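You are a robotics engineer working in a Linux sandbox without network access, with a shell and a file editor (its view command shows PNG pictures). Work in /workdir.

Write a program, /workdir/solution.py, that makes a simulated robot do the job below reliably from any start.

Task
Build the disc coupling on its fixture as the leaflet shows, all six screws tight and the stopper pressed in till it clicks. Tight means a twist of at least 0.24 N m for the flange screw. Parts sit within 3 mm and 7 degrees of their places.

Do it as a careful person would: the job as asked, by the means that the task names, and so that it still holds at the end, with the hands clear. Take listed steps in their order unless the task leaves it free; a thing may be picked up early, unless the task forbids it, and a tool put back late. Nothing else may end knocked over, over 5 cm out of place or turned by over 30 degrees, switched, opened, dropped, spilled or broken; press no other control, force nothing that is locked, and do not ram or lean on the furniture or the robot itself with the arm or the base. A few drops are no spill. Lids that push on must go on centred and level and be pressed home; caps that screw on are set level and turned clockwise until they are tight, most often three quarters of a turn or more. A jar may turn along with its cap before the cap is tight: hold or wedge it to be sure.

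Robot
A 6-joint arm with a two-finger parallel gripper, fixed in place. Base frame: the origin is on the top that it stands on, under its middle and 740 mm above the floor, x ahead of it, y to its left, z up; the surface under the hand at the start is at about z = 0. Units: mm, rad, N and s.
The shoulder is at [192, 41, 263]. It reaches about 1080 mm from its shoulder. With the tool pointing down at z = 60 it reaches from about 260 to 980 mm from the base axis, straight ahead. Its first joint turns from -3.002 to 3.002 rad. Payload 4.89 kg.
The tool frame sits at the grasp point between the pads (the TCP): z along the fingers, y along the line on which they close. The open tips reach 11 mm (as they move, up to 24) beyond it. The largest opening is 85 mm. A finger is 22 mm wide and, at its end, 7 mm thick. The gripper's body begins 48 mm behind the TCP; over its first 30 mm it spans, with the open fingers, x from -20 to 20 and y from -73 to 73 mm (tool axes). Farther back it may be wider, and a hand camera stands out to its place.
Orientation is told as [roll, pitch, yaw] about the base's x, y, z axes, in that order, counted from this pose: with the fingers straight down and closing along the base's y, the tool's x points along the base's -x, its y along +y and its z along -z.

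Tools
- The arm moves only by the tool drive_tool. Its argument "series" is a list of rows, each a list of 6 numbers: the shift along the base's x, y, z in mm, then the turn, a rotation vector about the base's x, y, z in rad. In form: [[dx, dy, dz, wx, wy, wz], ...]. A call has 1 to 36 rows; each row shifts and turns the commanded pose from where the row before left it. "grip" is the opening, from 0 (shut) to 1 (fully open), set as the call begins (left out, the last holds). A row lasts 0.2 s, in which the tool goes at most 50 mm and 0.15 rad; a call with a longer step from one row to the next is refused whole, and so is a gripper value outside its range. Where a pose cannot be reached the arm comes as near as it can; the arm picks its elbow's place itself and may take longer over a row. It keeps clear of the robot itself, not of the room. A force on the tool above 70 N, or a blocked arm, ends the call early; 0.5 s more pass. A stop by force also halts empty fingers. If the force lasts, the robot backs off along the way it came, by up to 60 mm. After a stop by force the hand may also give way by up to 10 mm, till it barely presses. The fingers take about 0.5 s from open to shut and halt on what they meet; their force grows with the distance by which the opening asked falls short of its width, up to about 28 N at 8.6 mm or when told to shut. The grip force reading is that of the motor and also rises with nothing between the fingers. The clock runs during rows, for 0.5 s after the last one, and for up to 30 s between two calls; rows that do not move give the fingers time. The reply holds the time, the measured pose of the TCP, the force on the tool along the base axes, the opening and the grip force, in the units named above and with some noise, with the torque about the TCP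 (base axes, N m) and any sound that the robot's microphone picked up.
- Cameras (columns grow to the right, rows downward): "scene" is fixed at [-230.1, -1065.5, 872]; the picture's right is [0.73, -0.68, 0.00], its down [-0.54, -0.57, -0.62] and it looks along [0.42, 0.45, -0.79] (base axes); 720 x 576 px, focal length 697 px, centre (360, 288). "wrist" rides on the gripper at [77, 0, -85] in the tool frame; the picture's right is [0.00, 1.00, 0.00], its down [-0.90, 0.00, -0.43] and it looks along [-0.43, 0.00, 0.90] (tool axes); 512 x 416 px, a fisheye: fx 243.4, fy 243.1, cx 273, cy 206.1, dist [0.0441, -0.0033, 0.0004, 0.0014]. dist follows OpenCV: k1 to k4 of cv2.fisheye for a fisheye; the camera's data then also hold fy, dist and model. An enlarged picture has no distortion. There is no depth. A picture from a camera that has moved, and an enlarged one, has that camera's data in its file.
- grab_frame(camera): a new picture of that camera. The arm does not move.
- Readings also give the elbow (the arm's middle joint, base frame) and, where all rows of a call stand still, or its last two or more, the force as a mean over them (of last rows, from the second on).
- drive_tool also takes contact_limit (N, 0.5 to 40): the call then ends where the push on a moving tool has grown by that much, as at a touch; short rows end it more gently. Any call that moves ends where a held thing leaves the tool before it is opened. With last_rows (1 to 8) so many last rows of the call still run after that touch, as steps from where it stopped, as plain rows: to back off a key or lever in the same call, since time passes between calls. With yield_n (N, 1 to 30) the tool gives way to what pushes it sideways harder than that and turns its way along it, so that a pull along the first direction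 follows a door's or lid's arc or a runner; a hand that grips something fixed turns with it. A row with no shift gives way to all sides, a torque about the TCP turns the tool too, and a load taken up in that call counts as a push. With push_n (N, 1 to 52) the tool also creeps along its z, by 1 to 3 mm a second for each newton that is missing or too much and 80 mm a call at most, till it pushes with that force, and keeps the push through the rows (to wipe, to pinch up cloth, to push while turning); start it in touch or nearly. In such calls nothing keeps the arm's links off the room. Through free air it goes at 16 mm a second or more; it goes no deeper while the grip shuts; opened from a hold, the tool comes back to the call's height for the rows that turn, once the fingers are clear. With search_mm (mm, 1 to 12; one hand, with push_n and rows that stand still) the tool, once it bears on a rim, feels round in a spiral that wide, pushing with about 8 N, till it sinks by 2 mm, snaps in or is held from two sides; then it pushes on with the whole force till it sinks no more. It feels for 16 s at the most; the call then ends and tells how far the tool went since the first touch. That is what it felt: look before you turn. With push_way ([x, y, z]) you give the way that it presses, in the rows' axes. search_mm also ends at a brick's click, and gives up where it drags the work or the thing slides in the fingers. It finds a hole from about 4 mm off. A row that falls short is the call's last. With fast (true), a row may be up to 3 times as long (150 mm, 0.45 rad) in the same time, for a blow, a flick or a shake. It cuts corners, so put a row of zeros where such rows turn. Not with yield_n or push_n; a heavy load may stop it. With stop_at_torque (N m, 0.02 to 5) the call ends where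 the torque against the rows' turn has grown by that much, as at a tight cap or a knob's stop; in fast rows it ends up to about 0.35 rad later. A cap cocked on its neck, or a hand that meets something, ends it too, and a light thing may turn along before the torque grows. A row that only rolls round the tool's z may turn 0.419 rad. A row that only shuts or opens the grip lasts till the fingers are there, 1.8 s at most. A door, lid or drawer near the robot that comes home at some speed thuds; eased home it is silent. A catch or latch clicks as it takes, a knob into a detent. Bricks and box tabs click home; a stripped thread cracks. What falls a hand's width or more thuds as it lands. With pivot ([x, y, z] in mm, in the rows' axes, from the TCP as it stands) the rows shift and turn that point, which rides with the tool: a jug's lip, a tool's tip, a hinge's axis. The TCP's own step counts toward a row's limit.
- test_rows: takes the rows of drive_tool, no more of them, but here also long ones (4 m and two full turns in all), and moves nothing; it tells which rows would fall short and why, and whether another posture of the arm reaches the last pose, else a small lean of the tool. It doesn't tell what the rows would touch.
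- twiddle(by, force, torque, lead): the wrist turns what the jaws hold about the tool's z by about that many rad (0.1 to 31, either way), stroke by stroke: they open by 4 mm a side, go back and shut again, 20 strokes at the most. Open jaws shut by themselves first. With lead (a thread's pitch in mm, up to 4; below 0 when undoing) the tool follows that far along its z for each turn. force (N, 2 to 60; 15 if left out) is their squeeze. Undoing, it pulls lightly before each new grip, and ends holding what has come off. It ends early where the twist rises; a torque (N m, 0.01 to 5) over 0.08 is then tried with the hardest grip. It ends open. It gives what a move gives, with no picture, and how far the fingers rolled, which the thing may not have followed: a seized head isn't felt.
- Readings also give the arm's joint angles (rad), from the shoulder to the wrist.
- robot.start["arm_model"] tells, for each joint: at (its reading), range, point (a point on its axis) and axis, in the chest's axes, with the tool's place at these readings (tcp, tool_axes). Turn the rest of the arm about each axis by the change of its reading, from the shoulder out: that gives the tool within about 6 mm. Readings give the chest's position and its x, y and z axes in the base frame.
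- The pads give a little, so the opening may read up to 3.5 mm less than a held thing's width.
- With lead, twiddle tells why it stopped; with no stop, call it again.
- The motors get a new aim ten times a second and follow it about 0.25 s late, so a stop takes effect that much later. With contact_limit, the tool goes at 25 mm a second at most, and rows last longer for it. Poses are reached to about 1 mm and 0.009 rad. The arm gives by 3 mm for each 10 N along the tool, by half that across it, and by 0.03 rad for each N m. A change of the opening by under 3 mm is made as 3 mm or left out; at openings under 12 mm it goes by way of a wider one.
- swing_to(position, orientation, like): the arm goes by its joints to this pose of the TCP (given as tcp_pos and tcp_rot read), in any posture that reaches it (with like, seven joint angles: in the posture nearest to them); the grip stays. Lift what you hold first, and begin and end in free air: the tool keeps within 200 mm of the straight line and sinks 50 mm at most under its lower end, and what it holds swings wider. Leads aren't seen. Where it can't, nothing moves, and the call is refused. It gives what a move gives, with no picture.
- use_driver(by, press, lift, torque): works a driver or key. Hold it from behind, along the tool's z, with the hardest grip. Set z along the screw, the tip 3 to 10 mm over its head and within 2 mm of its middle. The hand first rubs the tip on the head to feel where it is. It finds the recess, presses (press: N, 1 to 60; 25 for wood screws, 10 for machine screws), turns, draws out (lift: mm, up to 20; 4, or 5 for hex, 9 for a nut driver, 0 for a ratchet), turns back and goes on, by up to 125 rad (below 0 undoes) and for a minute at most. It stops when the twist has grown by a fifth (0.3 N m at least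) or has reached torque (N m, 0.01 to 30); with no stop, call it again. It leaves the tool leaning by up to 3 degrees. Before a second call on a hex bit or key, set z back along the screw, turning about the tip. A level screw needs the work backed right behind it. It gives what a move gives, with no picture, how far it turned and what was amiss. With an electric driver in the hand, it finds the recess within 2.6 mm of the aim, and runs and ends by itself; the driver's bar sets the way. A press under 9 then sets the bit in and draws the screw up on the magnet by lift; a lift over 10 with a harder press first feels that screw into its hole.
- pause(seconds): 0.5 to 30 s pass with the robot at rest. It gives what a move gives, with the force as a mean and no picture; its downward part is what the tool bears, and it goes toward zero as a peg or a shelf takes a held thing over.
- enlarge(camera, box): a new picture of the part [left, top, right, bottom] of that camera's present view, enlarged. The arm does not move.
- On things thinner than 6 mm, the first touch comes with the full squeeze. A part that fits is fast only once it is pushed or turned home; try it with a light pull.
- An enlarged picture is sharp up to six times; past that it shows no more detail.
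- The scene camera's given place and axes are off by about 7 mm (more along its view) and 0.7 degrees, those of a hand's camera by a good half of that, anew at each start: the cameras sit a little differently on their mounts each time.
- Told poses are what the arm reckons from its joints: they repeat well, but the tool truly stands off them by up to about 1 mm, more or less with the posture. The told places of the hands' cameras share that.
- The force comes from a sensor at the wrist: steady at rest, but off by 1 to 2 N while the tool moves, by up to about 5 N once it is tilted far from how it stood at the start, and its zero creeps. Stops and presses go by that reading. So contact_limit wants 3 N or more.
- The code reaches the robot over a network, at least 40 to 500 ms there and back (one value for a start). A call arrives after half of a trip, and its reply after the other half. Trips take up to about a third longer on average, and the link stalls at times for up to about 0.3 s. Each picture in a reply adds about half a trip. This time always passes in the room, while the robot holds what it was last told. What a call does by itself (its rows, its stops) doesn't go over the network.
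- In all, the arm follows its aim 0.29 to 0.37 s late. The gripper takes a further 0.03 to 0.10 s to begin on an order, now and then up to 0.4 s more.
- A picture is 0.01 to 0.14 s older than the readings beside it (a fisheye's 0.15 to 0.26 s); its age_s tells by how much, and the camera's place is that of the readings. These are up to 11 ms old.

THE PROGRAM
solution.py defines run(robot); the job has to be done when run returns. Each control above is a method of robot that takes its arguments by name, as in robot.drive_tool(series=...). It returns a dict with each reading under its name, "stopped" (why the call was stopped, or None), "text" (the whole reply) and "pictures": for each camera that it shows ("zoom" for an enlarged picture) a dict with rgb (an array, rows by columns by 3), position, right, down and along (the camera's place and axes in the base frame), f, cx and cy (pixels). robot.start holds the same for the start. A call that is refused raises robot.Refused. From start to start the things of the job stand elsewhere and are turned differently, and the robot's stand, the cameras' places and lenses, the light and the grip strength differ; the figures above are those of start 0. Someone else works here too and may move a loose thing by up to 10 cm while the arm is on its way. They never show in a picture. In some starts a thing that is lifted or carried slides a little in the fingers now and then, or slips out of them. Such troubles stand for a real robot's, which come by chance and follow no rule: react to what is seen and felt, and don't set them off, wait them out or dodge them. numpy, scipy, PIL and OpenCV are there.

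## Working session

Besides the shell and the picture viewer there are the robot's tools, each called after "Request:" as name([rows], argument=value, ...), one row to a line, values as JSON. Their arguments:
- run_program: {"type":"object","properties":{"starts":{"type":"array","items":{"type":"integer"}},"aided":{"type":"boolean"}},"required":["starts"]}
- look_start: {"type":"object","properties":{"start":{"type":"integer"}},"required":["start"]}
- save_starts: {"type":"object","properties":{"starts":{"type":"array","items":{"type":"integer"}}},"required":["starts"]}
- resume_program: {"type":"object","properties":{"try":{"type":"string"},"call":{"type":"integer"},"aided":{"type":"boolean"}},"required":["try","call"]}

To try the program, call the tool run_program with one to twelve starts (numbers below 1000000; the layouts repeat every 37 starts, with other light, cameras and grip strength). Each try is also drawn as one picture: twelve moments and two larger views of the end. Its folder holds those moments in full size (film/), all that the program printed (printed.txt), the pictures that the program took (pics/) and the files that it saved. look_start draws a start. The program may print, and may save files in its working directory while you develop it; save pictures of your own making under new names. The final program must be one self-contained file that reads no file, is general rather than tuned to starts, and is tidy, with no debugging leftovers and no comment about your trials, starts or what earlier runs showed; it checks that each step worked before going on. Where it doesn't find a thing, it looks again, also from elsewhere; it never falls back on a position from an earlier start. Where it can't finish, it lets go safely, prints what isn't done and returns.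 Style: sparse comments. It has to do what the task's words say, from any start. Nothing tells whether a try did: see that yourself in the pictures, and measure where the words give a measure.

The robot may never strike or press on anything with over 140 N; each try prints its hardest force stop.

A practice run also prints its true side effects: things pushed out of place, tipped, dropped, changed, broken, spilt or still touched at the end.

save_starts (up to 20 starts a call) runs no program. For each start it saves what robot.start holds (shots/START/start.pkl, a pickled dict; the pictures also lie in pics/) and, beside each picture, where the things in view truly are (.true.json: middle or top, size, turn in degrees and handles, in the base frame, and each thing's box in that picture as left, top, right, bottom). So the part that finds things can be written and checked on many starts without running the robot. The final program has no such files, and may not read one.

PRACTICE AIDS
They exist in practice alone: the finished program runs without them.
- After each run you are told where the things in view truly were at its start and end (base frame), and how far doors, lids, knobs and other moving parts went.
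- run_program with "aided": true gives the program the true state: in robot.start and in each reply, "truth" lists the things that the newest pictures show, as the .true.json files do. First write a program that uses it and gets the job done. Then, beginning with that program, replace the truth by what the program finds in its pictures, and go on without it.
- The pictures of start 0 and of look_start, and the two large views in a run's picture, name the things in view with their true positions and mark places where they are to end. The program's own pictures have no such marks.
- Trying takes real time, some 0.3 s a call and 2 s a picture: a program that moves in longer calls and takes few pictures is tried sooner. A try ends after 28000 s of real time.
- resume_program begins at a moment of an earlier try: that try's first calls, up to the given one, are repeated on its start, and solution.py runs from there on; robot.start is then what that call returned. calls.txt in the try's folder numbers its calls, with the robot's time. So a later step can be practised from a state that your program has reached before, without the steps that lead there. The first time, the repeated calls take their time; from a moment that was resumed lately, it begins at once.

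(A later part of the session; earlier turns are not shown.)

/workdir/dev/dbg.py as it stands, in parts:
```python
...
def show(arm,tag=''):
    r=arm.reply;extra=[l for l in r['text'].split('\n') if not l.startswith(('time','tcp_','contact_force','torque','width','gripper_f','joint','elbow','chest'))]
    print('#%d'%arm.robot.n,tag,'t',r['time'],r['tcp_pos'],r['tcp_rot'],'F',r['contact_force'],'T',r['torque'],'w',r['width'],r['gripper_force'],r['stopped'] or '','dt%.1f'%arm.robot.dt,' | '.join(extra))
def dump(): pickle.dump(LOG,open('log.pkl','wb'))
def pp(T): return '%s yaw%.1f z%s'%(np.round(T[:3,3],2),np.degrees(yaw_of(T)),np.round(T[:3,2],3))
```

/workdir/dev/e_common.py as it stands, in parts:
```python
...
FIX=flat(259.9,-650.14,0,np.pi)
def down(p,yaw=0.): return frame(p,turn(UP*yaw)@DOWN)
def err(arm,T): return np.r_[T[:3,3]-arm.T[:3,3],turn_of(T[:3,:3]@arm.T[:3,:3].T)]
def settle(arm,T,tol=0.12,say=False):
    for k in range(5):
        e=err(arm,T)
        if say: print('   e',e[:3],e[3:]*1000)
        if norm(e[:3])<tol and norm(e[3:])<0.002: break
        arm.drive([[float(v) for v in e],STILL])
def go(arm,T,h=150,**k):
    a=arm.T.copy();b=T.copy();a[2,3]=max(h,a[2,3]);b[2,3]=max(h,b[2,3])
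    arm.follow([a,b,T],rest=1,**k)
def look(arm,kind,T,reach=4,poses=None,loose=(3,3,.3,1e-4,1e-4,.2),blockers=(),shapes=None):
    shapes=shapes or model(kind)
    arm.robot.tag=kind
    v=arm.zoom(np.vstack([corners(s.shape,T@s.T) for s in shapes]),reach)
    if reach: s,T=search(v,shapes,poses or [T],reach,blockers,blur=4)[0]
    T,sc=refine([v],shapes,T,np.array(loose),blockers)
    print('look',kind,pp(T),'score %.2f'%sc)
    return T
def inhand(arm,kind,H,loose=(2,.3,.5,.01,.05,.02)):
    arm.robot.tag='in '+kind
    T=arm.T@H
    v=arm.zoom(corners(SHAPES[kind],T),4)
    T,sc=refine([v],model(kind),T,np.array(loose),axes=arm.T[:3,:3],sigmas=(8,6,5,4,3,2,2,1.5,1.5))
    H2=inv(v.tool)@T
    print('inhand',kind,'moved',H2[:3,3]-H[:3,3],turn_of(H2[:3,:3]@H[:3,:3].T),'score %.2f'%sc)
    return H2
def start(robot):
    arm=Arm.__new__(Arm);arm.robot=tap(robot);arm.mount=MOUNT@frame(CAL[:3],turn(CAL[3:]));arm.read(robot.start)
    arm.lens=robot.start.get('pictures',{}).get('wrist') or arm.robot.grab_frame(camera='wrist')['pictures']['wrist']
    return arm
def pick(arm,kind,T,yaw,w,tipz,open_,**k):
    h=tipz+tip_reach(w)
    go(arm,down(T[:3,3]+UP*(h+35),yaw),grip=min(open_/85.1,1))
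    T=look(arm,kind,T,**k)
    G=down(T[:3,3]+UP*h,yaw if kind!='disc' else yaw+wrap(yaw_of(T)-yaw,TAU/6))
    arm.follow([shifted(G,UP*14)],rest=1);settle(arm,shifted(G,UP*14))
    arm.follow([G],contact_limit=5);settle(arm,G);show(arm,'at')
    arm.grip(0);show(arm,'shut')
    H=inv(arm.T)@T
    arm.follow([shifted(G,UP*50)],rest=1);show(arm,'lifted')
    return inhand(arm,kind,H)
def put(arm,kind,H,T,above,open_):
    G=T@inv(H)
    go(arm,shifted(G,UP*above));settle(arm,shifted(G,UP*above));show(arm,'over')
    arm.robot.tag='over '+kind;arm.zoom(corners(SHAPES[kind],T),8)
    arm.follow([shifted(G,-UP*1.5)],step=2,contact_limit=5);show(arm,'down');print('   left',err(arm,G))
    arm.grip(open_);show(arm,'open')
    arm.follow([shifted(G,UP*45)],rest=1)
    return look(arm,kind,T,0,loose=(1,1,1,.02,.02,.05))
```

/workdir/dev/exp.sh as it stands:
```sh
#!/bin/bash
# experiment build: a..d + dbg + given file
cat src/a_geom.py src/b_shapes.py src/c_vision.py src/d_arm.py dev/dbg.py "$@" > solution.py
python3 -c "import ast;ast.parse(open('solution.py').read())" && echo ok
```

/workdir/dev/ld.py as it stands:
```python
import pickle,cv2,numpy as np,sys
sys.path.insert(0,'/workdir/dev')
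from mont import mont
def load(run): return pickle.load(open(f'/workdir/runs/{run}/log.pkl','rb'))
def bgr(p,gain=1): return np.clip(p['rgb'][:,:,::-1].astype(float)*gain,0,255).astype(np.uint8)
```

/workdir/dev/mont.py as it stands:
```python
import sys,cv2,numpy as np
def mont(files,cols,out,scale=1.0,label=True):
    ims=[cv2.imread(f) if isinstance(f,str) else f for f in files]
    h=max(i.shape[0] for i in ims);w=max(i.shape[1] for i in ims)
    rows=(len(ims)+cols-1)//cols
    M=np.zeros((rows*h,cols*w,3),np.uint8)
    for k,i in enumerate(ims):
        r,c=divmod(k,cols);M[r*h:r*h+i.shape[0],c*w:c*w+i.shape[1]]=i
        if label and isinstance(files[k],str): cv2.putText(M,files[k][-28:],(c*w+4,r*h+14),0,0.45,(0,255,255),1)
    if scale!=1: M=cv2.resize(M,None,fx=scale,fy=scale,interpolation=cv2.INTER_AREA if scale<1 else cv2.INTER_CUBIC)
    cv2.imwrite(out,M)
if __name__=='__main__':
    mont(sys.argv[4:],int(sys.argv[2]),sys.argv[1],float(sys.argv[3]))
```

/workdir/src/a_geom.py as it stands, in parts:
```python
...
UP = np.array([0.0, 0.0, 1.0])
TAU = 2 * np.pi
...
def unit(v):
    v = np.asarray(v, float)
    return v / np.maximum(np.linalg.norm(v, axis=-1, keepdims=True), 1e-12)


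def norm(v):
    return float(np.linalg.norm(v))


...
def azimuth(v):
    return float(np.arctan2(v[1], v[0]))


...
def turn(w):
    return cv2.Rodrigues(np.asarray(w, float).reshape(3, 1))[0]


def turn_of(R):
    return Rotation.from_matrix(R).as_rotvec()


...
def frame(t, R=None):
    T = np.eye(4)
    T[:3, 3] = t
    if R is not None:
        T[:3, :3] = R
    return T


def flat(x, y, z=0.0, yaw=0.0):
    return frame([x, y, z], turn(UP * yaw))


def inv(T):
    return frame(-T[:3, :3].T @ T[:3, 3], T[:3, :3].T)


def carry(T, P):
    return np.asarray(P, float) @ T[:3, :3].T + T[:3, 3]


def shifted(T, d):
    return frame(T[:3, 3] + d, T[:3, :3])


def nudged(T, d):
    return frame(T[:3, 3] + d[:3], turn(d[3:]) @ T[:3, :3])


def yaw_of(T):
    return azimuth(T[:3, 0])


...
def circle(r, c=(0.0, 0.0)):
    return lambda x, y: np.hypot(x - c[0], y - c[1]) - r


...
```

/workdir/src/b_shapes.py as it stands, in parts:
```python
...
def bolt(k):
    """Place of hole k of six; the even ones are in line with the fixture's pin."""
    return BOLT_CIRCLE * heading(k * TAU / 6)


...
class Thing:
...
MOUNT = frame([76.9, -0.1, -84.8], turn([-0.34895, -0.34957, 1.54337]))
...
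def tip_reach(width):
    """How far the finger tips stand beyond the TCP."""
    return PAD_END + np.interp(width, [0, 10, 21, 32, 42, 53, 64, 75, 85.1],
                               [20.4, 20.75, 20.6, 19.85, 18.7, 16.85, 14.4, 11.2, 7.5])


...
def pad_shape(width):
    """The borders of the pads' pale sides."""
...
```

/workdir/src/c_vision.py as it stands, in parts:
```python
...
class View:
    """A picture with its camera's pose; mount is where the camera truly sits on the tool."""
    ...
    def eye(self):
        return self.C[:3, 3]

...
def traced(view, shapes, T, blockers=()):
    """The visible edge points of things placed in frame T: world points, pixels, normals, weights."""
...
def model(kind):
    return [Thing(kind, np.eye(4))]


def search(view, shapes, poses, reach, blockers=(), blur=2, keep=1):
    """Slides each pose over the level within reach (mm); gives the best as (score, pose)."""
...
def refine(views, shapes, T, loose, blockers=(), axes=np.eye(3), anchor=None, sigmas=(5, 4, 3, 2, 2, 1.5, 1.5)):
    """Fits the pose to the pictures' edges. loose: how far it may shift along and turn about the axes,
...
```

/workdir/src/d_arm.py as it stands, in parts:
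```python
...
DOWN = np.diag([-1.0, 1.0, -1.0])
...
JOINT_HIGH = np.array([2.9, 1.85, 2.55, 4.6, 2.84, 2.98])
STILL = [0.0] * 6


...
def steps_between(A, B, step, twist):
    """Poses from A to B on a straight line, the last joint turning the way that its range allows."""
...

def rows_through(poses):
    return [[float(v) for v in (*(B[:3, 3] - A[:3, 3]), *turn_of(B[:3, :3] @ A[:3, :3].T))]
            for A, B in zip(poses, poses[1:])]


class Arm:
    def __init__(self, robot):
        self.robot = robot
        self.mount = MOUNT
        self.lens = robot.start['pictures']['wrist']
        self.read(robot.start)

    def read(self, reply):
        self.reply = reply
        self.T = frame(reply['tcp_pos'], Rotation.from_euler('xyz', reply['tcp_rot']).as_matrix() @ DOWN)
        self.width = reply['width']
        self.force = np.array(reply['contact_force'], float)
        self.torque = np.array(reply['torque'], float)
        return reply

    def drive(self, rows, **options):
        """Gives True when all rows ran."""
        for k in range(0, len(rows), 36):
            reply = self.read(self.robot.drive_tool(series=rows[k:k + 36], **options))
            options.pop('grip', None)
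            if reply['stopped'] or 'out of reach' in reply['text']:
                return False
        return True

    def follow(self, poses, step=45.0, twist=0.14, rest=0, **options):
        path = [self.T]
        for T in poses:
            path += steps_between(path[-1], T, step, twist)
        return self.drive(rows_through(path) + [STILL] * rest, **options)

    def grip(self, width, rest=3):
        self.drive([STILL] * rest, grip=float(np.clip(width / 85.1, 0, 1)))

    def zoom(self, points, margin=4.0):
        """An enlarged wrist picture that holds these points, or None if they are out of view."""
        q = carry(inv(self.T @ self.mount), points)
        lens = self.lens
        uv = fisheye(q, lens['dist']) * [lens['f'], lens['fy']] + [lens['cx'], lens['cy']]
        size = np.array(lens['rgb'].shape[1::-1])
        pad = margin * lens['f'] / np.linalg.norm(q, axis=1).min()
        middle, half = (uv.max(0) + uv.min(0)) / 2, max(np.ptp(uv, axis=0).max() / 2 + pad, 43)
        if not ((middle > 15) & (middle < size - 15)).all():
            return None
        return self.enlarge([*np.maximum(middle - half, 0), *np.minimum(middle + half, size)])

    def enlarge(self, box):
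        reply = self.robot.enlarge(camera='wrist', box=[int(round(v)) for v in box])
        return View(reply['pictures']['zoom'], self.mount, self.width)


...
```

```bash
cd /workdir; cat runs/007_start0/printed.txt | cut -c1-200
```

```text
[-100.  -50. -130.] [0. 0. 0.] err [ 0.1 -0.2 -0.2] [-0. -0. -0.] [-1.449, 0.452, 0.0, 1.775, 2.227, 1.571, -1.449]
[0.15 0.   0.  ] [0. 0. 0.] err [ 0.1 -0.2  0. ] [-0. -0. -0.] [-1.447, 0.452, 0.0, 1.775, 2.227, 1.571, -1.449]
[0.15 0.   0.  ] [0. 0. 0.] err [-0.1 -0.2  0. ] [-0. -0. -0.] [-1.447, 0.452, 0.0, 1.775, 2.227, 1.571, -1.449]
[0.15 0.   0.  ] [0. 0. 0.] err [-0.2 -0.2  0. ] [-0. -0. -0.] [-1.447, 0.452, 0.0, 1.775, 2.227, 1.571, -1.449]
[0.15 0.   0.  ] [0. 0. 0.] err [-0.3 -0.2  0. ] [-0. -0. -0.] [-1.447, 0.452, 0.0, 1.775, 2.227, 1.571, -1.449]
[0.15 0.   0.  ] [0. 0. 0.] err [-0.5 -0.2  0. ] [-0. -0. -0.] [-1.447, 0.452, 0.0, 1.775, 2.227, 1.571, -1.449]
[0.15 0.   0.  ] [0. 0. 0.] err [-0.7 -0.2  0. ] [-0. -0. -0.] [-1.447, 0.452, 0.0, 1.775, 2.227, 1.571, -1.449]
[0.15 0.   0.  ] [0. 0. 0.] err [-0.8 -0.2  0. ] [-0. -0. -0.] [-1.447, 0.452, 0.0, 1.775, 2.227, 1.571, -1.449]
[0.15 0.   0.  ] [0. 0. 0.] err [-1.  -0.2  0. ] [-0. -0. -0.] [-1.447, 0.452, 0.0, 1.775, 2.227, 1.571, -1.449]
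[0.15 0.   0.  ] [0. 0. 0.] err [-0.5  0.5  0.1] [-0. -0. -0.] [-1.447, 0.45, 0.0, 1.777, 2.227, 1.571, -1.447]
[0.15 0.   0.  ] [0. 0. 0.] err [-0.8  0.4  0.1] [-0. -0. -0.] [-1.447, 0.45, 0.0, 1.777, 2.227, 1.571, -1.447]
[0.15 0.   0.  ] [0. 0. 0.] err [-0.9  0.4  0.1] [-0. -0. -0.] [-1.447, 0.45, 0.0, 1.777, 2.227, 1.571, -1.447]
[0.15 0.   0.  ] [0. 0. 0.] err [-1.1  0.4  0.1] [-0. -0. -0.] [-1.447, 0.45, 0.0, 1.777, 2.227, 1.571, -1.447]
[0.15 0.   0.  ] [0. 0. 0.] err [-1.2  0.4  0.1] [-0. -0. -0.] [-1.447, 0.45, 0.0, 1.777, 2.227, 1.571, -1.447]
[0.15 0.   0.  ] [0. 0. 0.] err [-0.5 -0.3  0.2] [-0. -0. -0.] [-1.445, 0.452, 0.0, 1.773, 2.227, 1.571, -1.445]
[0.15 0.   0.  ] [0. 0. 0.] err [-0.6 -0.2  0.2] [-0. -0. -0.] [-1.445, 0.452, 0.0, 1.773, 2.227, 1.571, -1.445]
[0.15 0.   0.  ] [0. 0. 0.] err [-0.8 -0.2  0.2] [-0. -0. -0.] [-1.445, 0.452, 0.0, 1.773, 2.227, 1.571, -1.445]
[0.15 0.   0.  ] [0. 0. 0.] err [-0.9 -0.2  0.2] [-0. -0. -0.] [-1.445, 0.452, 0.0, 1.773, 2.227, 1.571, -1.445]
[0.15 0.   0.  ] [0. 0. 0.] err [-1.1 -0.2  0.2] [-0. -0. -0.] [-1.445, 0.452, 0.0, 1.773, 2.227, 1.571, -1.445]
[0.15 0.   0.  ] [0. 0. 0.] err [-1.2 -0.2  0.2] [-0. -0. -0.] [-1.445, 0.452, 0.0, 1.773, 2.227, 1.571, -1.445]
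[0.15 0.   0.  ] [0. 0. 0.] err [-1.5 -0.2  0.2] [-0. -0. -0.] [-1.445, 0.452, 0.0, 1.773, 2.227, 1.571, -1.445]
[0.15 0.   0.  ] [0. 0. 0.] err [-1.6 -0.2  0.2] [-0. -0. -0.] [-1.445, 0.452, 0.0, 1.773, 2.227, 1.571, -1.445]
[0.15 0.   0.  ] [0. 0. 0.] err [-1.8 -0.2  0.2] [-0. -0. -0.] [-1.445, 0.452, 0.0, 1.773, 2.227, 1.571, -1.445]
[0.15 0.   0.  ] [0. 0. 0.] err [-1.9 -0.2  0.2] [-0. -0. -0.] [-1.445, 0.452, 0.0, 1.773, 2.227, 1.571, -1.445]
[0.15 0.   0.  ] [0. 0. 0.] err [-1.3  0.5  0.3] [-0. -0. -0.] [-1.443, 0.452, 0.0, 1.775, 2.227, 1.571, -1.443]
[0.15 0.   0.  ] [0. 0. 0.] err [-1.5  0.5  0.3] [-0. -0. -0.] [-1.443, 0.452, 0.0, 1.775, 2.227, 1.571, -1.443]
[ 0.    0.   -0.15] [0. 0. 0.] err [-1.5  0.5  0.5] [-0. -0. -0.] [-1.443, 0.452, 0.0, 1.775, 2.227, 1.571, -1.443]
[ 0.    0.   -0.15] [0. 0. 0.] err [-1.5  0.5  0.6] [-0. -0. -0.] [-1.443, 0.452, 0.0, 1.775, 2.227, 1.571, -1.443]
[ 0.    0.   -0.15] [0. 0. 0.] err [-1.5  0.5  0.8] [-0. -0. -0.] [-1.443, 0.452, 0.0, 1.775, 2.227, 1.571, -1.443]
[ 0.    0.   -0.15] [0. 0. 0.] err [-1.5  0.5  0.9] [-0. -0. -0.] [-1.443, 0.452, 0.0, 1.775, 2.227, 1.571, -1.443]
[ 0.    0.   -0.15] [0. 0. 0.] err [-1.5  0.5  1.1] [-0. -0. -0.] [-1.443, 0.452, 0.0, 1.775, 2.227, 1.571, -1.443]
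[ 0.    0.   -0.15] [0. 0. 0.] err [-1.5  0.5  1.2] [-0. -0. -0.] [-1.443, 0.452, 0.0, 1.775, 2.227, 1.571, -1.443]
[ 0.    0.   -0.15] [0. 0. 0.] err [-1.4  0.3  0.3] [-0. -0. -0.] [-1.443, 0.454, 0.0, 1.777, 2.229, 1.571, -1.443]
[ 0.    0.   -0.15] [0. 0. 0.] err [-1.4  0.3  0.4] [-0. -0. -0.] [-1.443, 0.454, 0.0, 1.777, 2.229, 1.571, -1.443]
[ 0.    0.   -0.15] [0. 0. 0.] err [-1.4  0.3  0.6] [-0. -0. -0.] [-1.443, 0.454, 0.0, 1.777, 2.229, 1.571, -1.443]
[ 0.    0.   -0.15] [0. 0. 0.] err [-1.4  0.3  0.7] [-0. -0. -0.] [-1.443, 0.454, 0.0, 1.777, 2.229, 1.571, -1.443]
[ 0.    0.   -0.15] [0. 0. 0.] err [-1.5  0.3  0.9] [-0. -0. -0.] [-1.443, 0.454, 0.0, 1.777, 2.229, 1.571, -1.443]
[ 0.    0.   -0.15] [0. 0. 0.] err [-1.5  0.3  1. ] [-0. -0. -0.] [-1.443, 0.454, 0.0, 1.777, 2.229, 1.571, -1.443]
[0. 0. 0.] [2. 0. 0.] err [-1.4  0.3  0.9] [-2. -0. -0.] [-1.443, 0.454, 0.0, 1.777, 2.229, 1.571, -1.443]
[0. 0. 0.] [2. 0. 0.] err [-1.4  0.3  1. ] [-4. -0. -0.] [-1.443, 0.454, 0.0, 1.777, 2.229, 1.571, -1.443]
[0. 0. 0.] [2. 0. 0.] err [-1.4  0.3  0.9] [-6. -0. -0.] [-1.443, 0.454, 0.0, 1.777, 2.229, 1.571, -1.443]
[0. 0. 0.] [2. 0. 0.] err [-1.4 -0.1  1.1] [ 1. -0. -0.] [-1.445, 0.457, 0.0, 1.768, 2.215, 1.569, -1.445]
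[0. 0. 0.] [2. 0. 0.] err [-1.3 -0.1  1.2] [-3. -0. -0.] [-1.443, 0.456, 0.0, 1.77, 2.218, 1.571, -1.445]
[0. 0. 0.] [2. 0. 0.] err [-1.3 -0.1  1.2] [-5. -0. -0.] [-1.443, 0.456, 0.0, 1.77, 2.218, 1.571, -1.445]
[0. 0. 0.] [2. 0. 0.] err [-1.3 -0.1  1.2] [-7. -0. -0.] [-1.443, 0.456, 0.0, 1.77, 2.218, 1.571, -1.445]
[0. 0. 0.] [2. 0. 0.] err [-1.3 -0.2  1.1] [ 1. -0. -0.] [-1.445, 0.459, 0.0, 1.761, 2.204, 1.569, -1.445]
[0. 0. 0.] [2. 0. 0.] err [-1.3 -0.2  1.2] [-3. -0. -0.] [-1.445, 0.459, 0.0, 1.763, 2.204, 1.569, -1.445]
[0. 0. 0.] [2. 0. 0.] err [-1.3 -0.2  1.2] [-5. -0. -0.] [-1.445, 0.459, 0.0, 1.763, 2.204, 1.569, -1.445]
[0. 0. 0.] [2. 0. 0.] err [-1.3 -0.2  1.2] [-7. -0. -0.] [-1.445, 0.459, 0.0, 1.763, 2.204, 1.569, -1.445]
[0. 0. 0.] [2. 0. 0.] err [-1.3 -0.1  0.9] [ 2. -0. -0.] [-1.445, 0.463, 0.0, 1.754, 2.19, 1.569, -1.445]
[0. 0. 0.] [-24.   0.   0.] err [-1.2  0.3  1. ] [-0. -0. -0.] [-1.443, 0.454, 0.0, 1.777, 2.231, 1.571, -1.443]
return
[-10.   0.   0.] [0. 0. 0.] err [-0.8  0.5  0.9] [-0. -0. -0.] [-1.443, 0.454, 0.0, 1.777, 2.231, 1.571, -1.443]
[-10.   0.   0.] [0. 0. 0.] err [-1.   0.4  0.7] [-0. -0. -0.] [-1.443, 0.454, 0.0, 1.777, 2.231, 1.571, -1.443]
[10.  0.  0.] [0. 0. 0.] err [-1.1  0.3  0.9] [-0.  2.  0.] [-1.443, 0.454, 0.0, 1.775, 2.231, 1.573, -1.443]
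[10.  0.  0.] [0. 0. 0.] err [-1.1 -0.1  0.9] [-0. -0. -0.] [-1.443, 0.456, 0.0, 1.775, 2.229, 1.571, -1.443]
[  0.   0. -10.] [0. 0. 0.] err [-0.9 -0.   0.5] [-0. -0. -0.] [-1.443, 0.456, 0.0, 1.775, 2.231, 1.571, -1.443]
[  0.   0. -10.] [0. 0. 0.] err [-0.7  0.2  1.2] [-0. -0. -0.] [-1.443, 0.454, 0.0, 1.775, 2.229, 1.571, -1.443]
[  0.   0. -40.] [0. 0. 0.] err [-1.2 -0.1  0.9] [-0. -0. -0.] [-1.443, 0.456, 0.0, 1.773, 2.229, 1.571, -1.443]
[  0. -10.   0.] [0. 0. 0.] err [-1.2 -0.   0.9] [-0. -0. -0.] [-1.443, 0.456, 0.0, 1.775, 2.229, 1.571, -1.443]
[-2.  0.  0.] [0. 0. 0.] err [-0.8 -0.   0.6] [-0. -0. -0.] [-1.443, 0.456, 0.0, 1.775, 2.231, 1.571, -1.443]
[-2.  0.  0.] [0. 0. 0.] err [-1.  -0.1  0.3] [-0. -0. -0.] [-1.443, 0.456, 0.0, 1.775, 2.231, 1.571, -1.443]
slow return
[-10.   0.   0.] [0. 0. 0.] err [-1.2 -0.   0.4] [-0. -0. -0.] [-1.443, 0.456, 0.0, 1.775, 2.231, 1.571, -1.443]
[10.  0.  0.] [0. 0. 0.] err [-1.2 -0.   0.9] [-0. -0. -0.] [-1.443, 0.454, 0.0, 1.775, 2.231, 1.571, -1.443]
[  0.   0. -10.] [0. 0. 0.] err [-1.1 -0.3  0.7] [-0. -0. -0.] [-1.443, 0.456, 0.0, 1.775, 2.231, 1.571, -1.443]
[  0.   0. -10.] [0. 0. 0.] err [-1.1 -0.   0.6] [-0. -0. -0.] [-1.443, 0.456, 0.0, 1.775, 2.231, 1.571, -1.443]
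contact
[0.3 0.  0. ] [0. 0. 0.] err [-1.4 -0.   0.6] [-0. -0. -0.] [-1.443, 0.456, 0.0, 1.775, 2.231, 1.571, -1.443]
[0.3 0.  0. ] [0. 0. 0.] err [-1.7 -0.   0.6] [-0. -0. -0.] [-1.443, 0.456, 0.0, 1.775, 2.231, 1.571, -1.443]
[0.3 0.  0. ] [0. 0. 0.] err [-2.  -0.   0.6] [-0. -0. -0.] [-1.443, 0.456, 0.0, 1.775, 2.231, 1.571, -1.443]
[0.3 0.  0. ] [0. 0. 0.] err [-1.1 -0.1  0.5] [-0. -0. -0.] [-1.442, 0.456, 0.0, 1.773, 2.231, 1.571, -1.442]
[0.3 0.  0. ] [0. 0. 0.] err [-1.6 -0.1  0.6] [-0. -0. -0.] [-1.442, 0.456, 0.0, 1.775, 2.231, 1.571, -1.442]
[0.3 0.  0. ] [0. 0. 0.] err [-1.9 -0.1  0.6] [-0. -0. -0.] [-1.442, 0.456, 0.0, 1.775, 2.231, 1.571, -1.442]
yield
[0.3 0.  0. ] [0. 0. 0.] err [-2.2 -0.1  0.6] [-0. -0. -0.] [-1.442, 0.456, 0.0, 1.775, 2.231, 1.571, -1.442]
[0.3 0.  0. ] [0. 0. 0.] err [-1.2  0.1  0.4] [-0. -0. -0.] [-1.44, 0.456, 0.0, 1.773, 2.231, 1.571, -1.44]
[0.3 0.  0. ] [0. 0. 0.] err [-1.6  0.1  0.4] [-0. -0. -0.] [-1.44, 0.456, 0.0, 1.773, 2.231, 1.571, -1.44]
[0.3 0.  0. ] [0. 0. 0.] err [-1.8  0.1  0.4] [-0. -0. -0.] [-1.44, 0.456, 0.0, 1.773, 2.231, 1.571, -1.44]
[0.3 0.  0. ] [0. 0. 0.] err [-1.5  0.1  0.6] [-0. -0. -0.] [-1.438, 0.457, 0.0, 1.772, 2.229, 1.571, -1.438]
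[0.3 0.  0. ] [0. 0. 0.] err [-1.9  0.1  0.7] [-0. -0. -0.] [-1.438, 0.457, 0.0, 1.772, 2.229, 1.571, -1.438]
fast
[0.3 0.  0. ] [0. 0. 0.] err [-2.2  0.1  0.7] [-0. -0. -0.] [-1.438, 0.457, 0.0, 1.772, 2.229, 1.571, -1.438]
[0.3 0.  0. ] [0. 0. 0.] err [-1.  -0.1  0.5] [-0. -0. -0.] [-1.436, 0.457, 0.0, 1.77, 2.229, 1.571, -1.436]
[0.3 0.  0. ] [0. 0. 0.] err [-1.6 -0.1  0.5] [-0. -0. -0.] [-1.436, 0.457, 0.0, 1.772, 2.229, 1.571, -1.436]
[0.3 0.  0. ] [0. 0. 0.] err [-1.9 -0.1  0.5] [-0. -0. -0.] [-1.436, 0.457, 0.0, 1.772, 2.229, 1.571, -1.436]
[0.3 0.  0. ] [0. 0. 0.] err [-2.2 -0.1  0.5] [-0. -0. -0.] [-1.436, 0.457, 0.0, 1.772, 2.229, 1.571, -1.436]
[0.3 0.  0. ] [0. 0. 0.] err [-1.3 -0.   0.5] [-0. -0. -0.] [-1.435, 0.459, 0.0, 1.77, 2.229, 1.571, -1.435]
```

```bash
cd /workdir
python3 - <<'E'
s=open('src/d_arm.py').read()
a=s.index('def rows_through');b=s.index('    def grip(')
s=s[:a]+'''class Arm:
    """Rows move the commanded pose, so that pose (aim) is reckoned beside the measured one (T)."""

    def __init__(self, robot):
        self.robot = robot
        self.mount = MOUNT
        self.lens = robot.start['pictures']['wrist']
        self.read(robot.start)
        self.aim, self.agreed = self.T, 1

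    def read(self, reply):
        self.reply = reply
        self.T = frame(reply['tcp_pos'], Rotation.from_euler('xyz', reply['tcp_rot']).as_matrix() @ DOWN)
        self.width = reply['width']
        self.force = np.array(reply.get('mean_force', reply['contact_force']), float)
        self.torque = np.array(reply['torque'], float)
        return reply

    def call(self, name, **options):
        """A control that moves the arm in its own way."""
        self.read(getattr(self.robot, name)(**options))
        self.aim, self.agreed = self.T, 0
        return self.reply

    def run(self, poses, free=False, **options):
        """One row to each pose. Gives True when all rows ran."""
        for k in range(0, len(poses), 36):
            rows, aim = [], self.aim
            for T in poses[k:k + 36]:
                row = gap(aim, T)
                row = np.r_[row[:3].round(1), row[3:].round(3)]
                rows.append([float(v) for v in row])
                aim = nudged(aim, row)
            reply = self.read(self.robot.drive_tool(series=rows, **options))
            options.pop('grip', None)
            self.aim, off = aim, gap(aim, self.T)
            short = reply['stopped'] or 'out of reach' in reply['text']
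            if short or 'push_n' in options or 'yield_n' in options:
                self.aim, self.agreed = self.T, 0
            elif free:
                self.agreed = 1 if norm(off[:3]) > 1.6 or norm(off[3:]) > 0.015 else self.agreed + 1
                self.aim = nudged(aim, off / min(self.agreed, 5))
            if short:
                return False
        return True

    def follow(self, poses, step=45.0, twist=0.14, rest=0, **options):
        path = [self.aim]
        for T in poses:
            path += steps_between(path[-1], T, step, twist)
        return self.run(path[1:] + path[-1:] * rest, **options)

'''+s[b:]
s=s.replace("self.drive([STILL] * rest, grip=float(np.clip(width / 85.1, 0, 1)))","self.run([self.aim] * rest, grip=float(np.clip(width / 85.1, 0, 1)))").replace("STILL = [0.0] * 6\n","")
open('src/d_arm.py','w').write(s)
s=open('src/a_geom.py').read()
s=s.replace('''def yaw_of(T):''','''def gap(A, B):
    """The shift and turn from pose A to pose B."""
    return np.r_[B[:3, 3] - A[:3, 3], turn_of(B[:3, :3] @ A[:3, :3].T)]


def yaw_of(T):''')
open('src/a_geom.py','w').write(s)
s=open('dev/e_common.py').read()
a=s.index('def settle');b=s.index('def go(')
s=s[:a]+s[b:]
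s=s.replace(";settle(arm,shifted(G,UP*14))","").replace(";settle(arm,G)","").replace(";settle(arm,shifted(G,UP*above))","")
s=s.replace("a=arm.T.copy()","a=arm.aim.copy()").replace("arm.follow([a,b,T],rest=1,**k)","arm.follow([a,b,T],rest=1,free=True,**k)").replace("arm.read(robot.start)\n","arm.read(robot.start);arm.aim,arm.agreed=arm.T,0\n")
s+='''
def lying(x,y,z,head,tilt=1.36): return flat(x,y,z,head)@frame([0,0,0],turn([0,tilt,0]))
def screw_grasp(T,lam,a=8.0,d=3.5):
    """tool leaning lam toward the head; flange a from the -x corner and d inside the end edge"""
    h=unit(T[:3,2]*[1,1,0]);z=-(np.cos(lam)*UP+np.sin(lam)*h);x=np.sin(lam)*UP-np.cos(lam)*h
    R=np.column_stack([x,np.cross(z,x),z]);c=carry(T,[0,0,0.75])
    return frame(c-R@np.array([a-11,0,tip_reach(18)-d]),R)
def pick_screw(arm,T,lam):
    G=screw_grasp(T,lam)
    go(arm,shifted(G,UP*30),grip=34/85.1)
    h=azimuth(T[:3,2])
    T=look(arm,'screw',T,4,poses=[lying(*T[:3,3],h+e) for e in (-.1,0,.1)],loose=(3,3,.2,1e-4,1e-4,.2))
    G=screw_grasp(T,lam)
    arm.follow([shifted(G,UP*12),G],step=10,rest=1,contact_limit=5);show(arm,'at');print('  off',gap(G,arm.T))
    arm.grip(0);show(arm,'shut')
    H=inv(arm.T)@T
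    arm.follow([shifted(G,UP*50)],rest=1,free=True);show(arm,'lifted')
    return inhand(arm,'screw',H,loose=(1,.3,.5,.05,.1,.05))
def upright(H,p,az):
    """tool pose that holds the screw upright with its origin at p, the hand leaning toward az"""
    T=frame(p)@inv(H);return flat(*p,az-azimuth(-T[:3,2]))@inv(H)
'''
open('dev/e_common.py','w').write(s)
E
cat > dev/e3.py <<'E'

def run(robot):
    arm=start(robot)
    try:
        print({k:v for k,v in robot.start.items() if k not in('pictures','arm_model')})
        H=pick_screw(arm,lying(146.9,-689.4,8.65,np.radians(123+90)),np.radians(39))
        p=carry(FIX,bolt(5)+UP*47.5);az=azimuth(p-FIX[:3,3]);print(p,az)
        G=upright(H,p+UP*34,az)
        go(arm,G,170);show(arm,'over')
        H=inhand(arm,'screw',H,loose=(1,.3,.5,.05,.1,.05))
        arm.follow([upright(H,p+UP*30,az)],rest=1,free=True)
        for h in (25,21,17,13):
            arm.follow([upright(H,p+UP*h,az)],step=1,contact_limit=6);show(arm,'down');print('  screw',pp(arm.T@H),p)
            inhand(arm,'screw',H,loose=(1,.3,.5,.05,.1,.05))
        arm.grip(30);show(arm,'open')
        arm.follow([shifted(arm.aim,UP*25)],rest=1,free=True)
        look(arm,'screw',frame(p+UP*9),0,loose=(.3,.3,4,.03,.03,1e-4))
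        go(arm,down(p+UP*70,az+np.pi),130)
        look(arm,'screw',frame(p+UP*9),0,loose=(.3,.3,4,.03,.03,1e-4))
    finally: dump()
E
dev/exp.sh dev/e_common.py dev/e3.py; tail -3 runs/006_start0/calls.txt | cut -c1-200
```

```text
ok
151 254.3 s drive_tool
152 256.1 s drive_tool
153 256.5 s enlarge
```

Request:
resume_program(try="006_start0", call=152)

```text
start 0: the program ran to its end; ended at 298 s after 23 calls; force stops 0; side effects: none; picture: runs/008_start0/film.png
truly, at the start (base frame, mm): thick lobed hub middle [115.0, -493.0, 16.0], turned -115.0 degrees; flex disc middle [394.0, -613.0, 6.0], turned -89.0 degrees; thin lobed hub middle [322.0, -387.0, 16.0], turned 75.0 degrees; spacer bush middle [248.0, -815.0, 8.0], turned -18.0 degrees; spacer bush middle [128.0, -809.0, 8.0], turned -124.0 degrees; spacer bush middle [245.0, -536.0, 8.0], turned -100.0 degrees; spacer bush middle [272.0, -750.0, 8.0], turned -147.0 degrees; spacer bush middle [427.0, -951.0, 8.0], turned -162.0 degrees; spacer bush middle [159.0, -764.0, 8.0], turned 65.0 degrees; flange screw middle [432.0, -712.0, 7.0], turned 110.0 degrees; flange screw middle [211.0, -816.0, 7.0], turned -21.0 degrees; flange screw middle [314.0, -615.0, 11.0], turned -62.0 degrees; flange screw middle [153.0, -682.0, 7.0], turned 123.0 degrees; flange screw middle [287.0, -951.0, 7.0], turned -26.0 degrees; flange screw middle [212.0, -745.0, 7.0], turned -116.0 degrees; bore stopper middle [89.0, -865.0, 9.0], turned -16.0 degrees
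truly, at the end (base frame, mm): thick lobed hub middle [260.0, -650.0, 36.0], turned -90.0 degrees; flex disc middle [260.0, -650.0, 42.0], turned -90.0 degrees; thin lobed hub middle [322.0, -387.0, 16.0], turned 75.0 degrees; spacer bush middle [248.0, -815.0, 8.0], turned -18.0 degrees; spacer bush middle [242.0, -620.0, 39.0], turned -125.0 degrees; spacer bush middle [242.0, -680.0, 39.0], turned -101.0 degrees; spacer bush middle [272.0, -750.0, 8.0], turned -147.0 degrees; spacer bush middle [427.0, -951.0, 8.0], turned -162.0 degrees; spacer bush middle [294.0, -650.0, 39.0], turned 66.0 degrees; flange screw middle [432.0, -712.0, 7.0], turned 110.0 degrees; flange screw middle [211.0, -816.0, 7.0], turned -21.0 degrees; flange screw middle [314.0, -615.0, 11.0], turned -62.0 degrees; flange screw middle [231.0, -572.0, 18.0], turned 143.0 degrees; flange screw middle [287.0, -951.0, 7.0], turned -26.0 degrees; flange screw middle [212.0, -745.0, 7.0], turned -116.0 degrees; bore stopper middle [89.0, -865.0, 9.0], turned -16.0 degrees
0.21, -0.42, 0.49] w 17.5 27.6  dt3.8 
inhand screw moved [ 0.731  0.516 -0.052] [-0.018  0.071  0.02 ] score 0.30
#11 down t 280.4 [233.3, -605.6, 86.7] [-0.035, -0.824, -1.0] F [-4.8, -1.6, 0.6] T [0.21, -0.42, 0.53] w 17.5 28.0  dt1.1 
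  screw [ 242.11 -619.78   73.26] yaw-58.8 z[-0.002  0.001  1.   ] [ 242.4   -619.829   47.5  ]
inhand screw moved [ 0.28   0.168 -0.268] [ 0.007  0.02  -0.01 ] score 0.31
#13 down t 283.4 [233.2, -605.4, 86.2] [-0.039, -0.829, -0.997] F [-5.0, -1.5, 1.6] T [0.2, -0.46, 0.59] w 17.5 27.2 stopped in row 5: the force on the tool changed by as much as was asked; the commanded pose now lies on the row's line, as far along as the tool got dt2.9 stopped in row 5: the force on the tool changed by as much as was asked; the commanded pose now lies on the row's line, as far along as the tool got
  screw [ 242.02 -619.66   72.85] yaw-58.8 z[-0.003  0.006  1.   ] [ 242.4   -619.829   47.5  ]
inhand screw moved [ 0.199  0.276 -0.453] [ 0.008 -0.    -0.009] score 0.31
#15 down t 286.1 [233.5, -605.2, 85.7] [-0.04, -0.822, -0.995] F [-4.0, -1.9, 1.9] T [0.17, -0.46, 0.57] w 17.5 27.5 stopped in row 5: the force on the tool changed by as much as was asked; the commanded pose now lies on the row's line, as far along as the tool got dt4.2 stopped in row 5: the force on the tool changed by as much as was asked; the commanded pose now lies on the row's line, as far along as the tool got
  screw [ 242.28 -619.37   72.23] yaw-58.7 z[0.002 0.001 1.   ] [ 242.4   -619.829   47.5  ]
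inhand screw moved [-0.231  0.468 -0.047] [ 0.007 -0.011 -0.008] score 0.34
#17 down t 288.9 [233.6, -605.3, 85.5] [-0.043, -0.826, -0.993] F [-4.3, -1.9, 0.8] T [0.17, -0.46, 0.57] w 17.5 27.8 stopped in row 5: the force on the tool changed by as much as was asked; the commanded pose now lies on the row's line, as far along as the tool got dt4.2 stopped in row 5: the force on the tool changed by as much as was asked; the commanded pose now lies on the row's line, as far along as the tool got
  screw [ 242.38 -619.53   72.1 ] yaw-58.7 z[0.001 0.005 1.   ] [ 242.4   -619.829   47.5  ]
inhand screw moved [-0.288  0.384 -0.079] [-0.005 -0.013  0.005] score 0.33
#19 open t 291.8 [233.5, -605.4, 85.5] [-0.031, -0.822, -1.002] F [-4.5, -2.2, 0.4] T [0.23, -0.4, 0.54] w 30.0 0.0  dt3.8 mean force: [-4.55, -2.14, 0.48]
look screw [ 242.32 -619.82   56.65] yaw0.0 z[ 0.001 -0.029  1.   ] score 0.26
look screw [ 242.44 -619.81   55.99] yaw-0.0 z[-0.008 -0.005  1.   ] score 0.24
```

```bash
cd /workdir; cut -c1-330 runs/008_start0/printed.txt | head -16; python3 - <<'E'
import sys;sys.path.insert(0,'dev')
from ld import *
L=load('008_start0');print(len(L))
mont([bgr(p,1.6) for t,r,p in L[1:]],4,'v/a.png',0.7)
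E
```

```text
{'stopped': None, 'text': "time: 256.1\ntcp_pos: [259.9, -649.5, 96.3]\ntcp_rot: [0.0, -0.005, 0.002]\ncontact_force: [-0.8, 0.0, -0.3]\ntorque: [-0.01, -0.1, 0.01]\nwidth: 85.1\ngripper_force: 0.1\njoint angles: [-1.473, 0.682, 0.0, 1.595, 2.278, 1.566, -1.475]\nelbow: [92.9, -266.1, 593.1]\njoints allow a turn about the tool's
look screw [ 147.93 -689.8     8.65] yaw-140.1 z[-0.751 -0.627  0.209] score 0.40
#4 at t 266.2 [139.3, -697.0, 27.0] [-0.002, 0.681, -2.449] F [0.6, 1.8, 0.7] T [-0.19, 0.08, -0.12] w 34.3 0.0  dt1.6 
  off [ 0.116  0.096  0.264  0.001  0.001 -0.002]
#5 shut t 268.2 [139.3, -697.0, 27.0] [-0.002, 0.681, -2.449] F [0.5, 1.9, 0.4] T [-0.2, 0.05, -0.14] w 17.5 28.1  dt1.2 mean force: [0.69, 1.82, 0.25]
#6 lifted t 269.9 [139.2, -697.2, 77.0] [-0.002, 0.681, -2.449] F [0.5, 1.8, -0.3] T [-0.15, 0.03, -0.13] w 17.5 27.4  dt1.0 
inhand screw moved [ 0.608 -0.02   0.093] [0.001 0.073 0.001] score 0.33
[ 242.4   -619.829   47.5  ] 2.0943951023931953
#8 over t 275.9 [234.6, -604.8, 95.4] [-0.004, -0.756, -1.051] F [-4.3, -1.8, 0.3] T [0.21, -0.42, 0.49] w 17.5 27.6  dt3.8 
inhand screw moved [ 0.731  0.516 -0.052] [-0.018  0.071  0.02 ] score 0.30
#11 down t 280.4 [233.3, -605.6, 86.7] [-0.035, -0.824, -1.0] F [-4.8, -1.6, 0.6] T [0.21, -0.42, 0.53] w 17.5 28.0  dt1.1 
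  screw [ 242.11 -619.78   73.26] yaw-58.8 z[-0.002  0.001  1.   ] [ 242.4   -619.829   47.5  ]
inhand screw moved [ 0.28   0.168 -0.268] [ 0.007  0.02  -0.01 ] score 0.31
#13 down t 283.4 [233.2, -605.4, 86.2] [-0.039, -0.829, -0.997] F [-5.0, -1.5, 1.6] T [0.2, -0.46, 0.59] w 17.5 27.2 stopped in row 5: the force on the tool changed by as much as was asked; the commanded pose now lies on the row's line, as far along as the tool got dt2.9 stopped in row 5: the force on the tool changed by as much
  screw [ 242.02 -619.66   72.85] yaw-58.8 z[-0.003  0.006  1.   ] [ 242.4   -619.829   47.5  ]
inhand screw moved [ 0.199  0.276 -0.453] [ 0.008 -0.    -0.009] score 0.31
10
```

View /workdir/v/a.png

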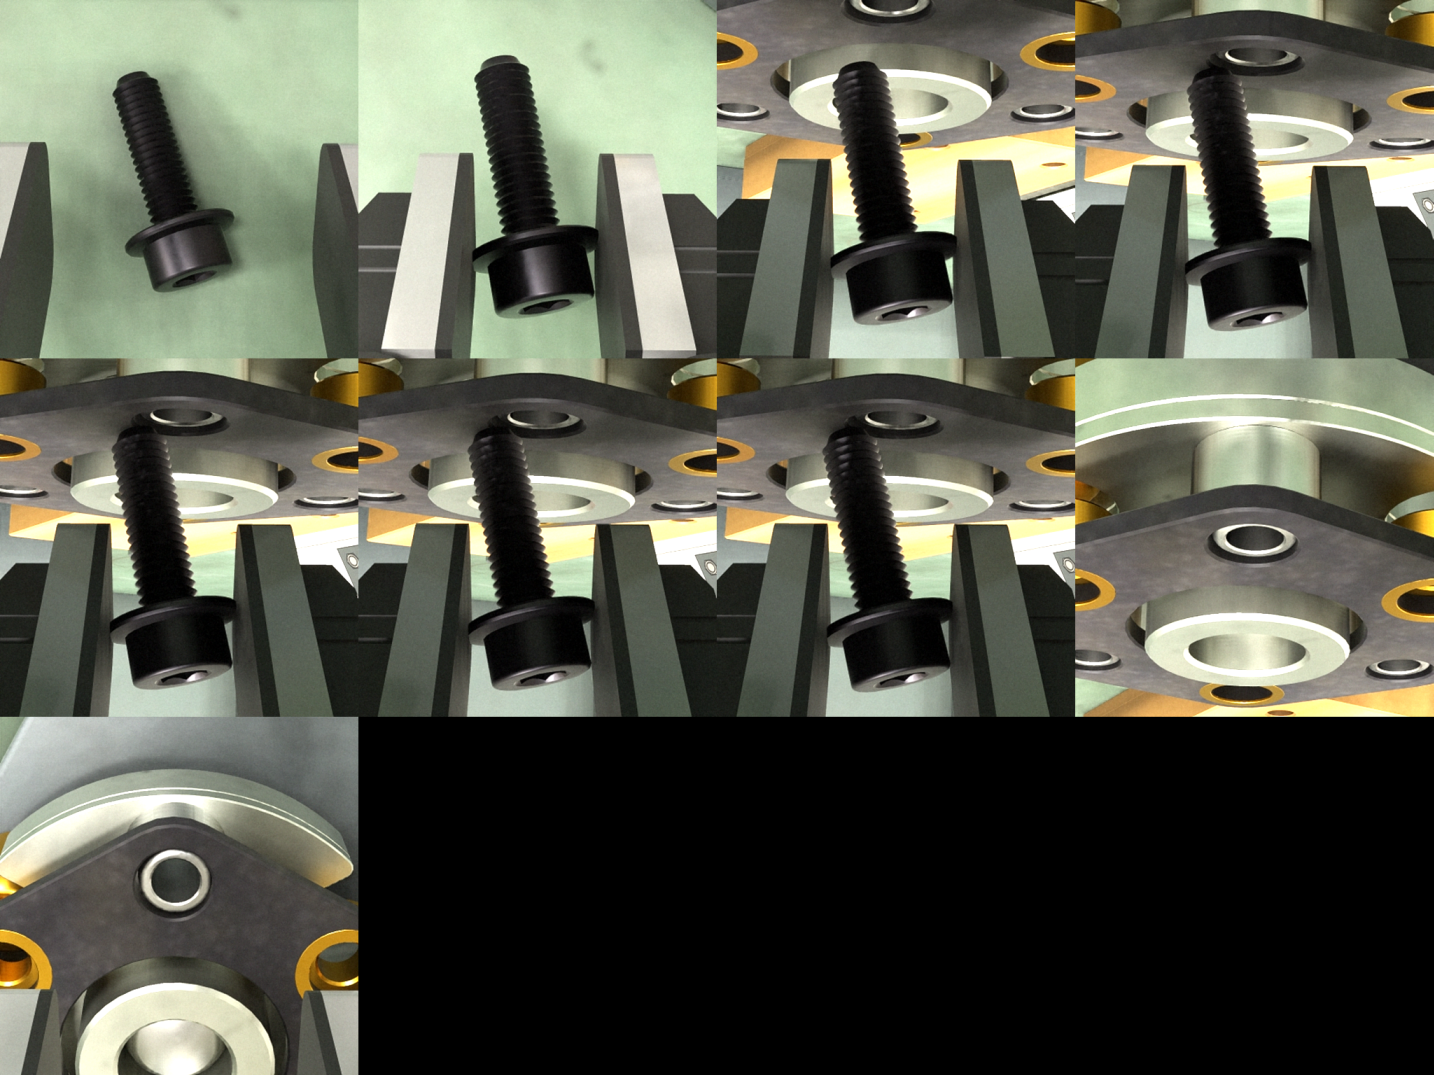

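```bash
cd /workdir; cat > dev/lib.py <<'E'
import sys,glob;sys.path.insert(0,'/workdir/dev')
from ld import *
exec(''.join(open(f).read() for f in sorted(glob.glob('/workdir/src/*.py'))))
np.set_printoptions(precision=3,suppress=True,linewidth=170)
CAL=np.array([-1.0805,-0.1731,5.0831,0.0046,0,-0.0053]);M0=MOUNT@frame(CAL[:3],turn(CAL[3:]))
def overlay(v,shapes,T,blockers=(),gain=1.0,scale=1,im=None,col=(0,0,255)):
    if im is None:
        im=np.clip(255*(v.rgb[...,::-1]/255.)**(1/gain),0,255).astype(np.uint8)
        im=cv2.resize(im,None,fx=scale,fy=scale,interpolation=cv2.INTER_CUBIC)
    P,uv,n,w=traced(v,shapes,T,blockers)
    for u,k in zip(uv,w): cv2.circle(im,tuple(np.round(((u+.5)*scale-.5)*16).astype(int)),16,col if k>0.5 else (255,255,0),-1,cv2.LINE_AA,4)
    return im
def pp(T): return '%s yaw%.1f z%s'%(np.round(T[:3,3],2),np.degrees(yaw_of(T)),np.round(T[:3,2],3))
def tool(r): return frame(r['tcp_pos'],Rotation.from_euler('xyz',r['tcp_rot']).as_matrix()@DOWN)
E
cat > dev/t2.py <<'E'
from lib import *
L=load('008_start0')
def lying(x,y,z,head,tilt=1.36): return flat(x,y,z,head)@frame([0,0,0],turn([0,tilt,0]))
v=View(L[1][2],M0,34)
s,T=search(v,model('screw'),[lying(147,-689,8.65,h) for h in np.arange(3.5,4.4,.05)],4,blur=4)[0]
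T,sc=refine([v],model('screw'),T,np.array([3,3,.1,1e-4,1e-4,.2]));print(s,sc,pp(T),azimuth(T[:3,2])+TAU)
a=overlay(v,model('screw'),T,gain=2,scale=2)
G=frame([139.3,-697.0,27.0],Rotation.from_euler('xyz',[-0.002,0.681,-2.449]).as_matrix()@DOWN)
v=View(L[2][2],M0,17.5);T=v.tool@inv(G)@T
T2,sc=refine([v],model('screw'),T,np.array([1,1,1,.1,.1,.1]),sigmas=(10,8,6,5,4,3,2,2,2));print(sc,gap(T,T2),pp(inv(v.tool)@T2))
b=overlay(v,model('screw'),T2,gain=2,scale=2)
b=overlay(v,[Thing('pad',np.eye(4),pad_shape(17.5))],v.tool,im=b,scale=2,col=(255,0,0))
mont([a[:,200:900],b[:,200:900]],2,'v/a.png')
E
python3 dev/t2.py
```

```text
0.7647300169867958 0.6751119604642991 [ 146.78 -689.89    8.65] yaw-129.9 z[-0.627 -0.75   0.209] 4.016334510495278
0.6592906945580678 [ 0.235 -0.343  0.046 -0.009  0.01   0.01 ] [-3.56 -0.24 20.68] yaw177.0 z[-0.603  0.186 -0.775]
```

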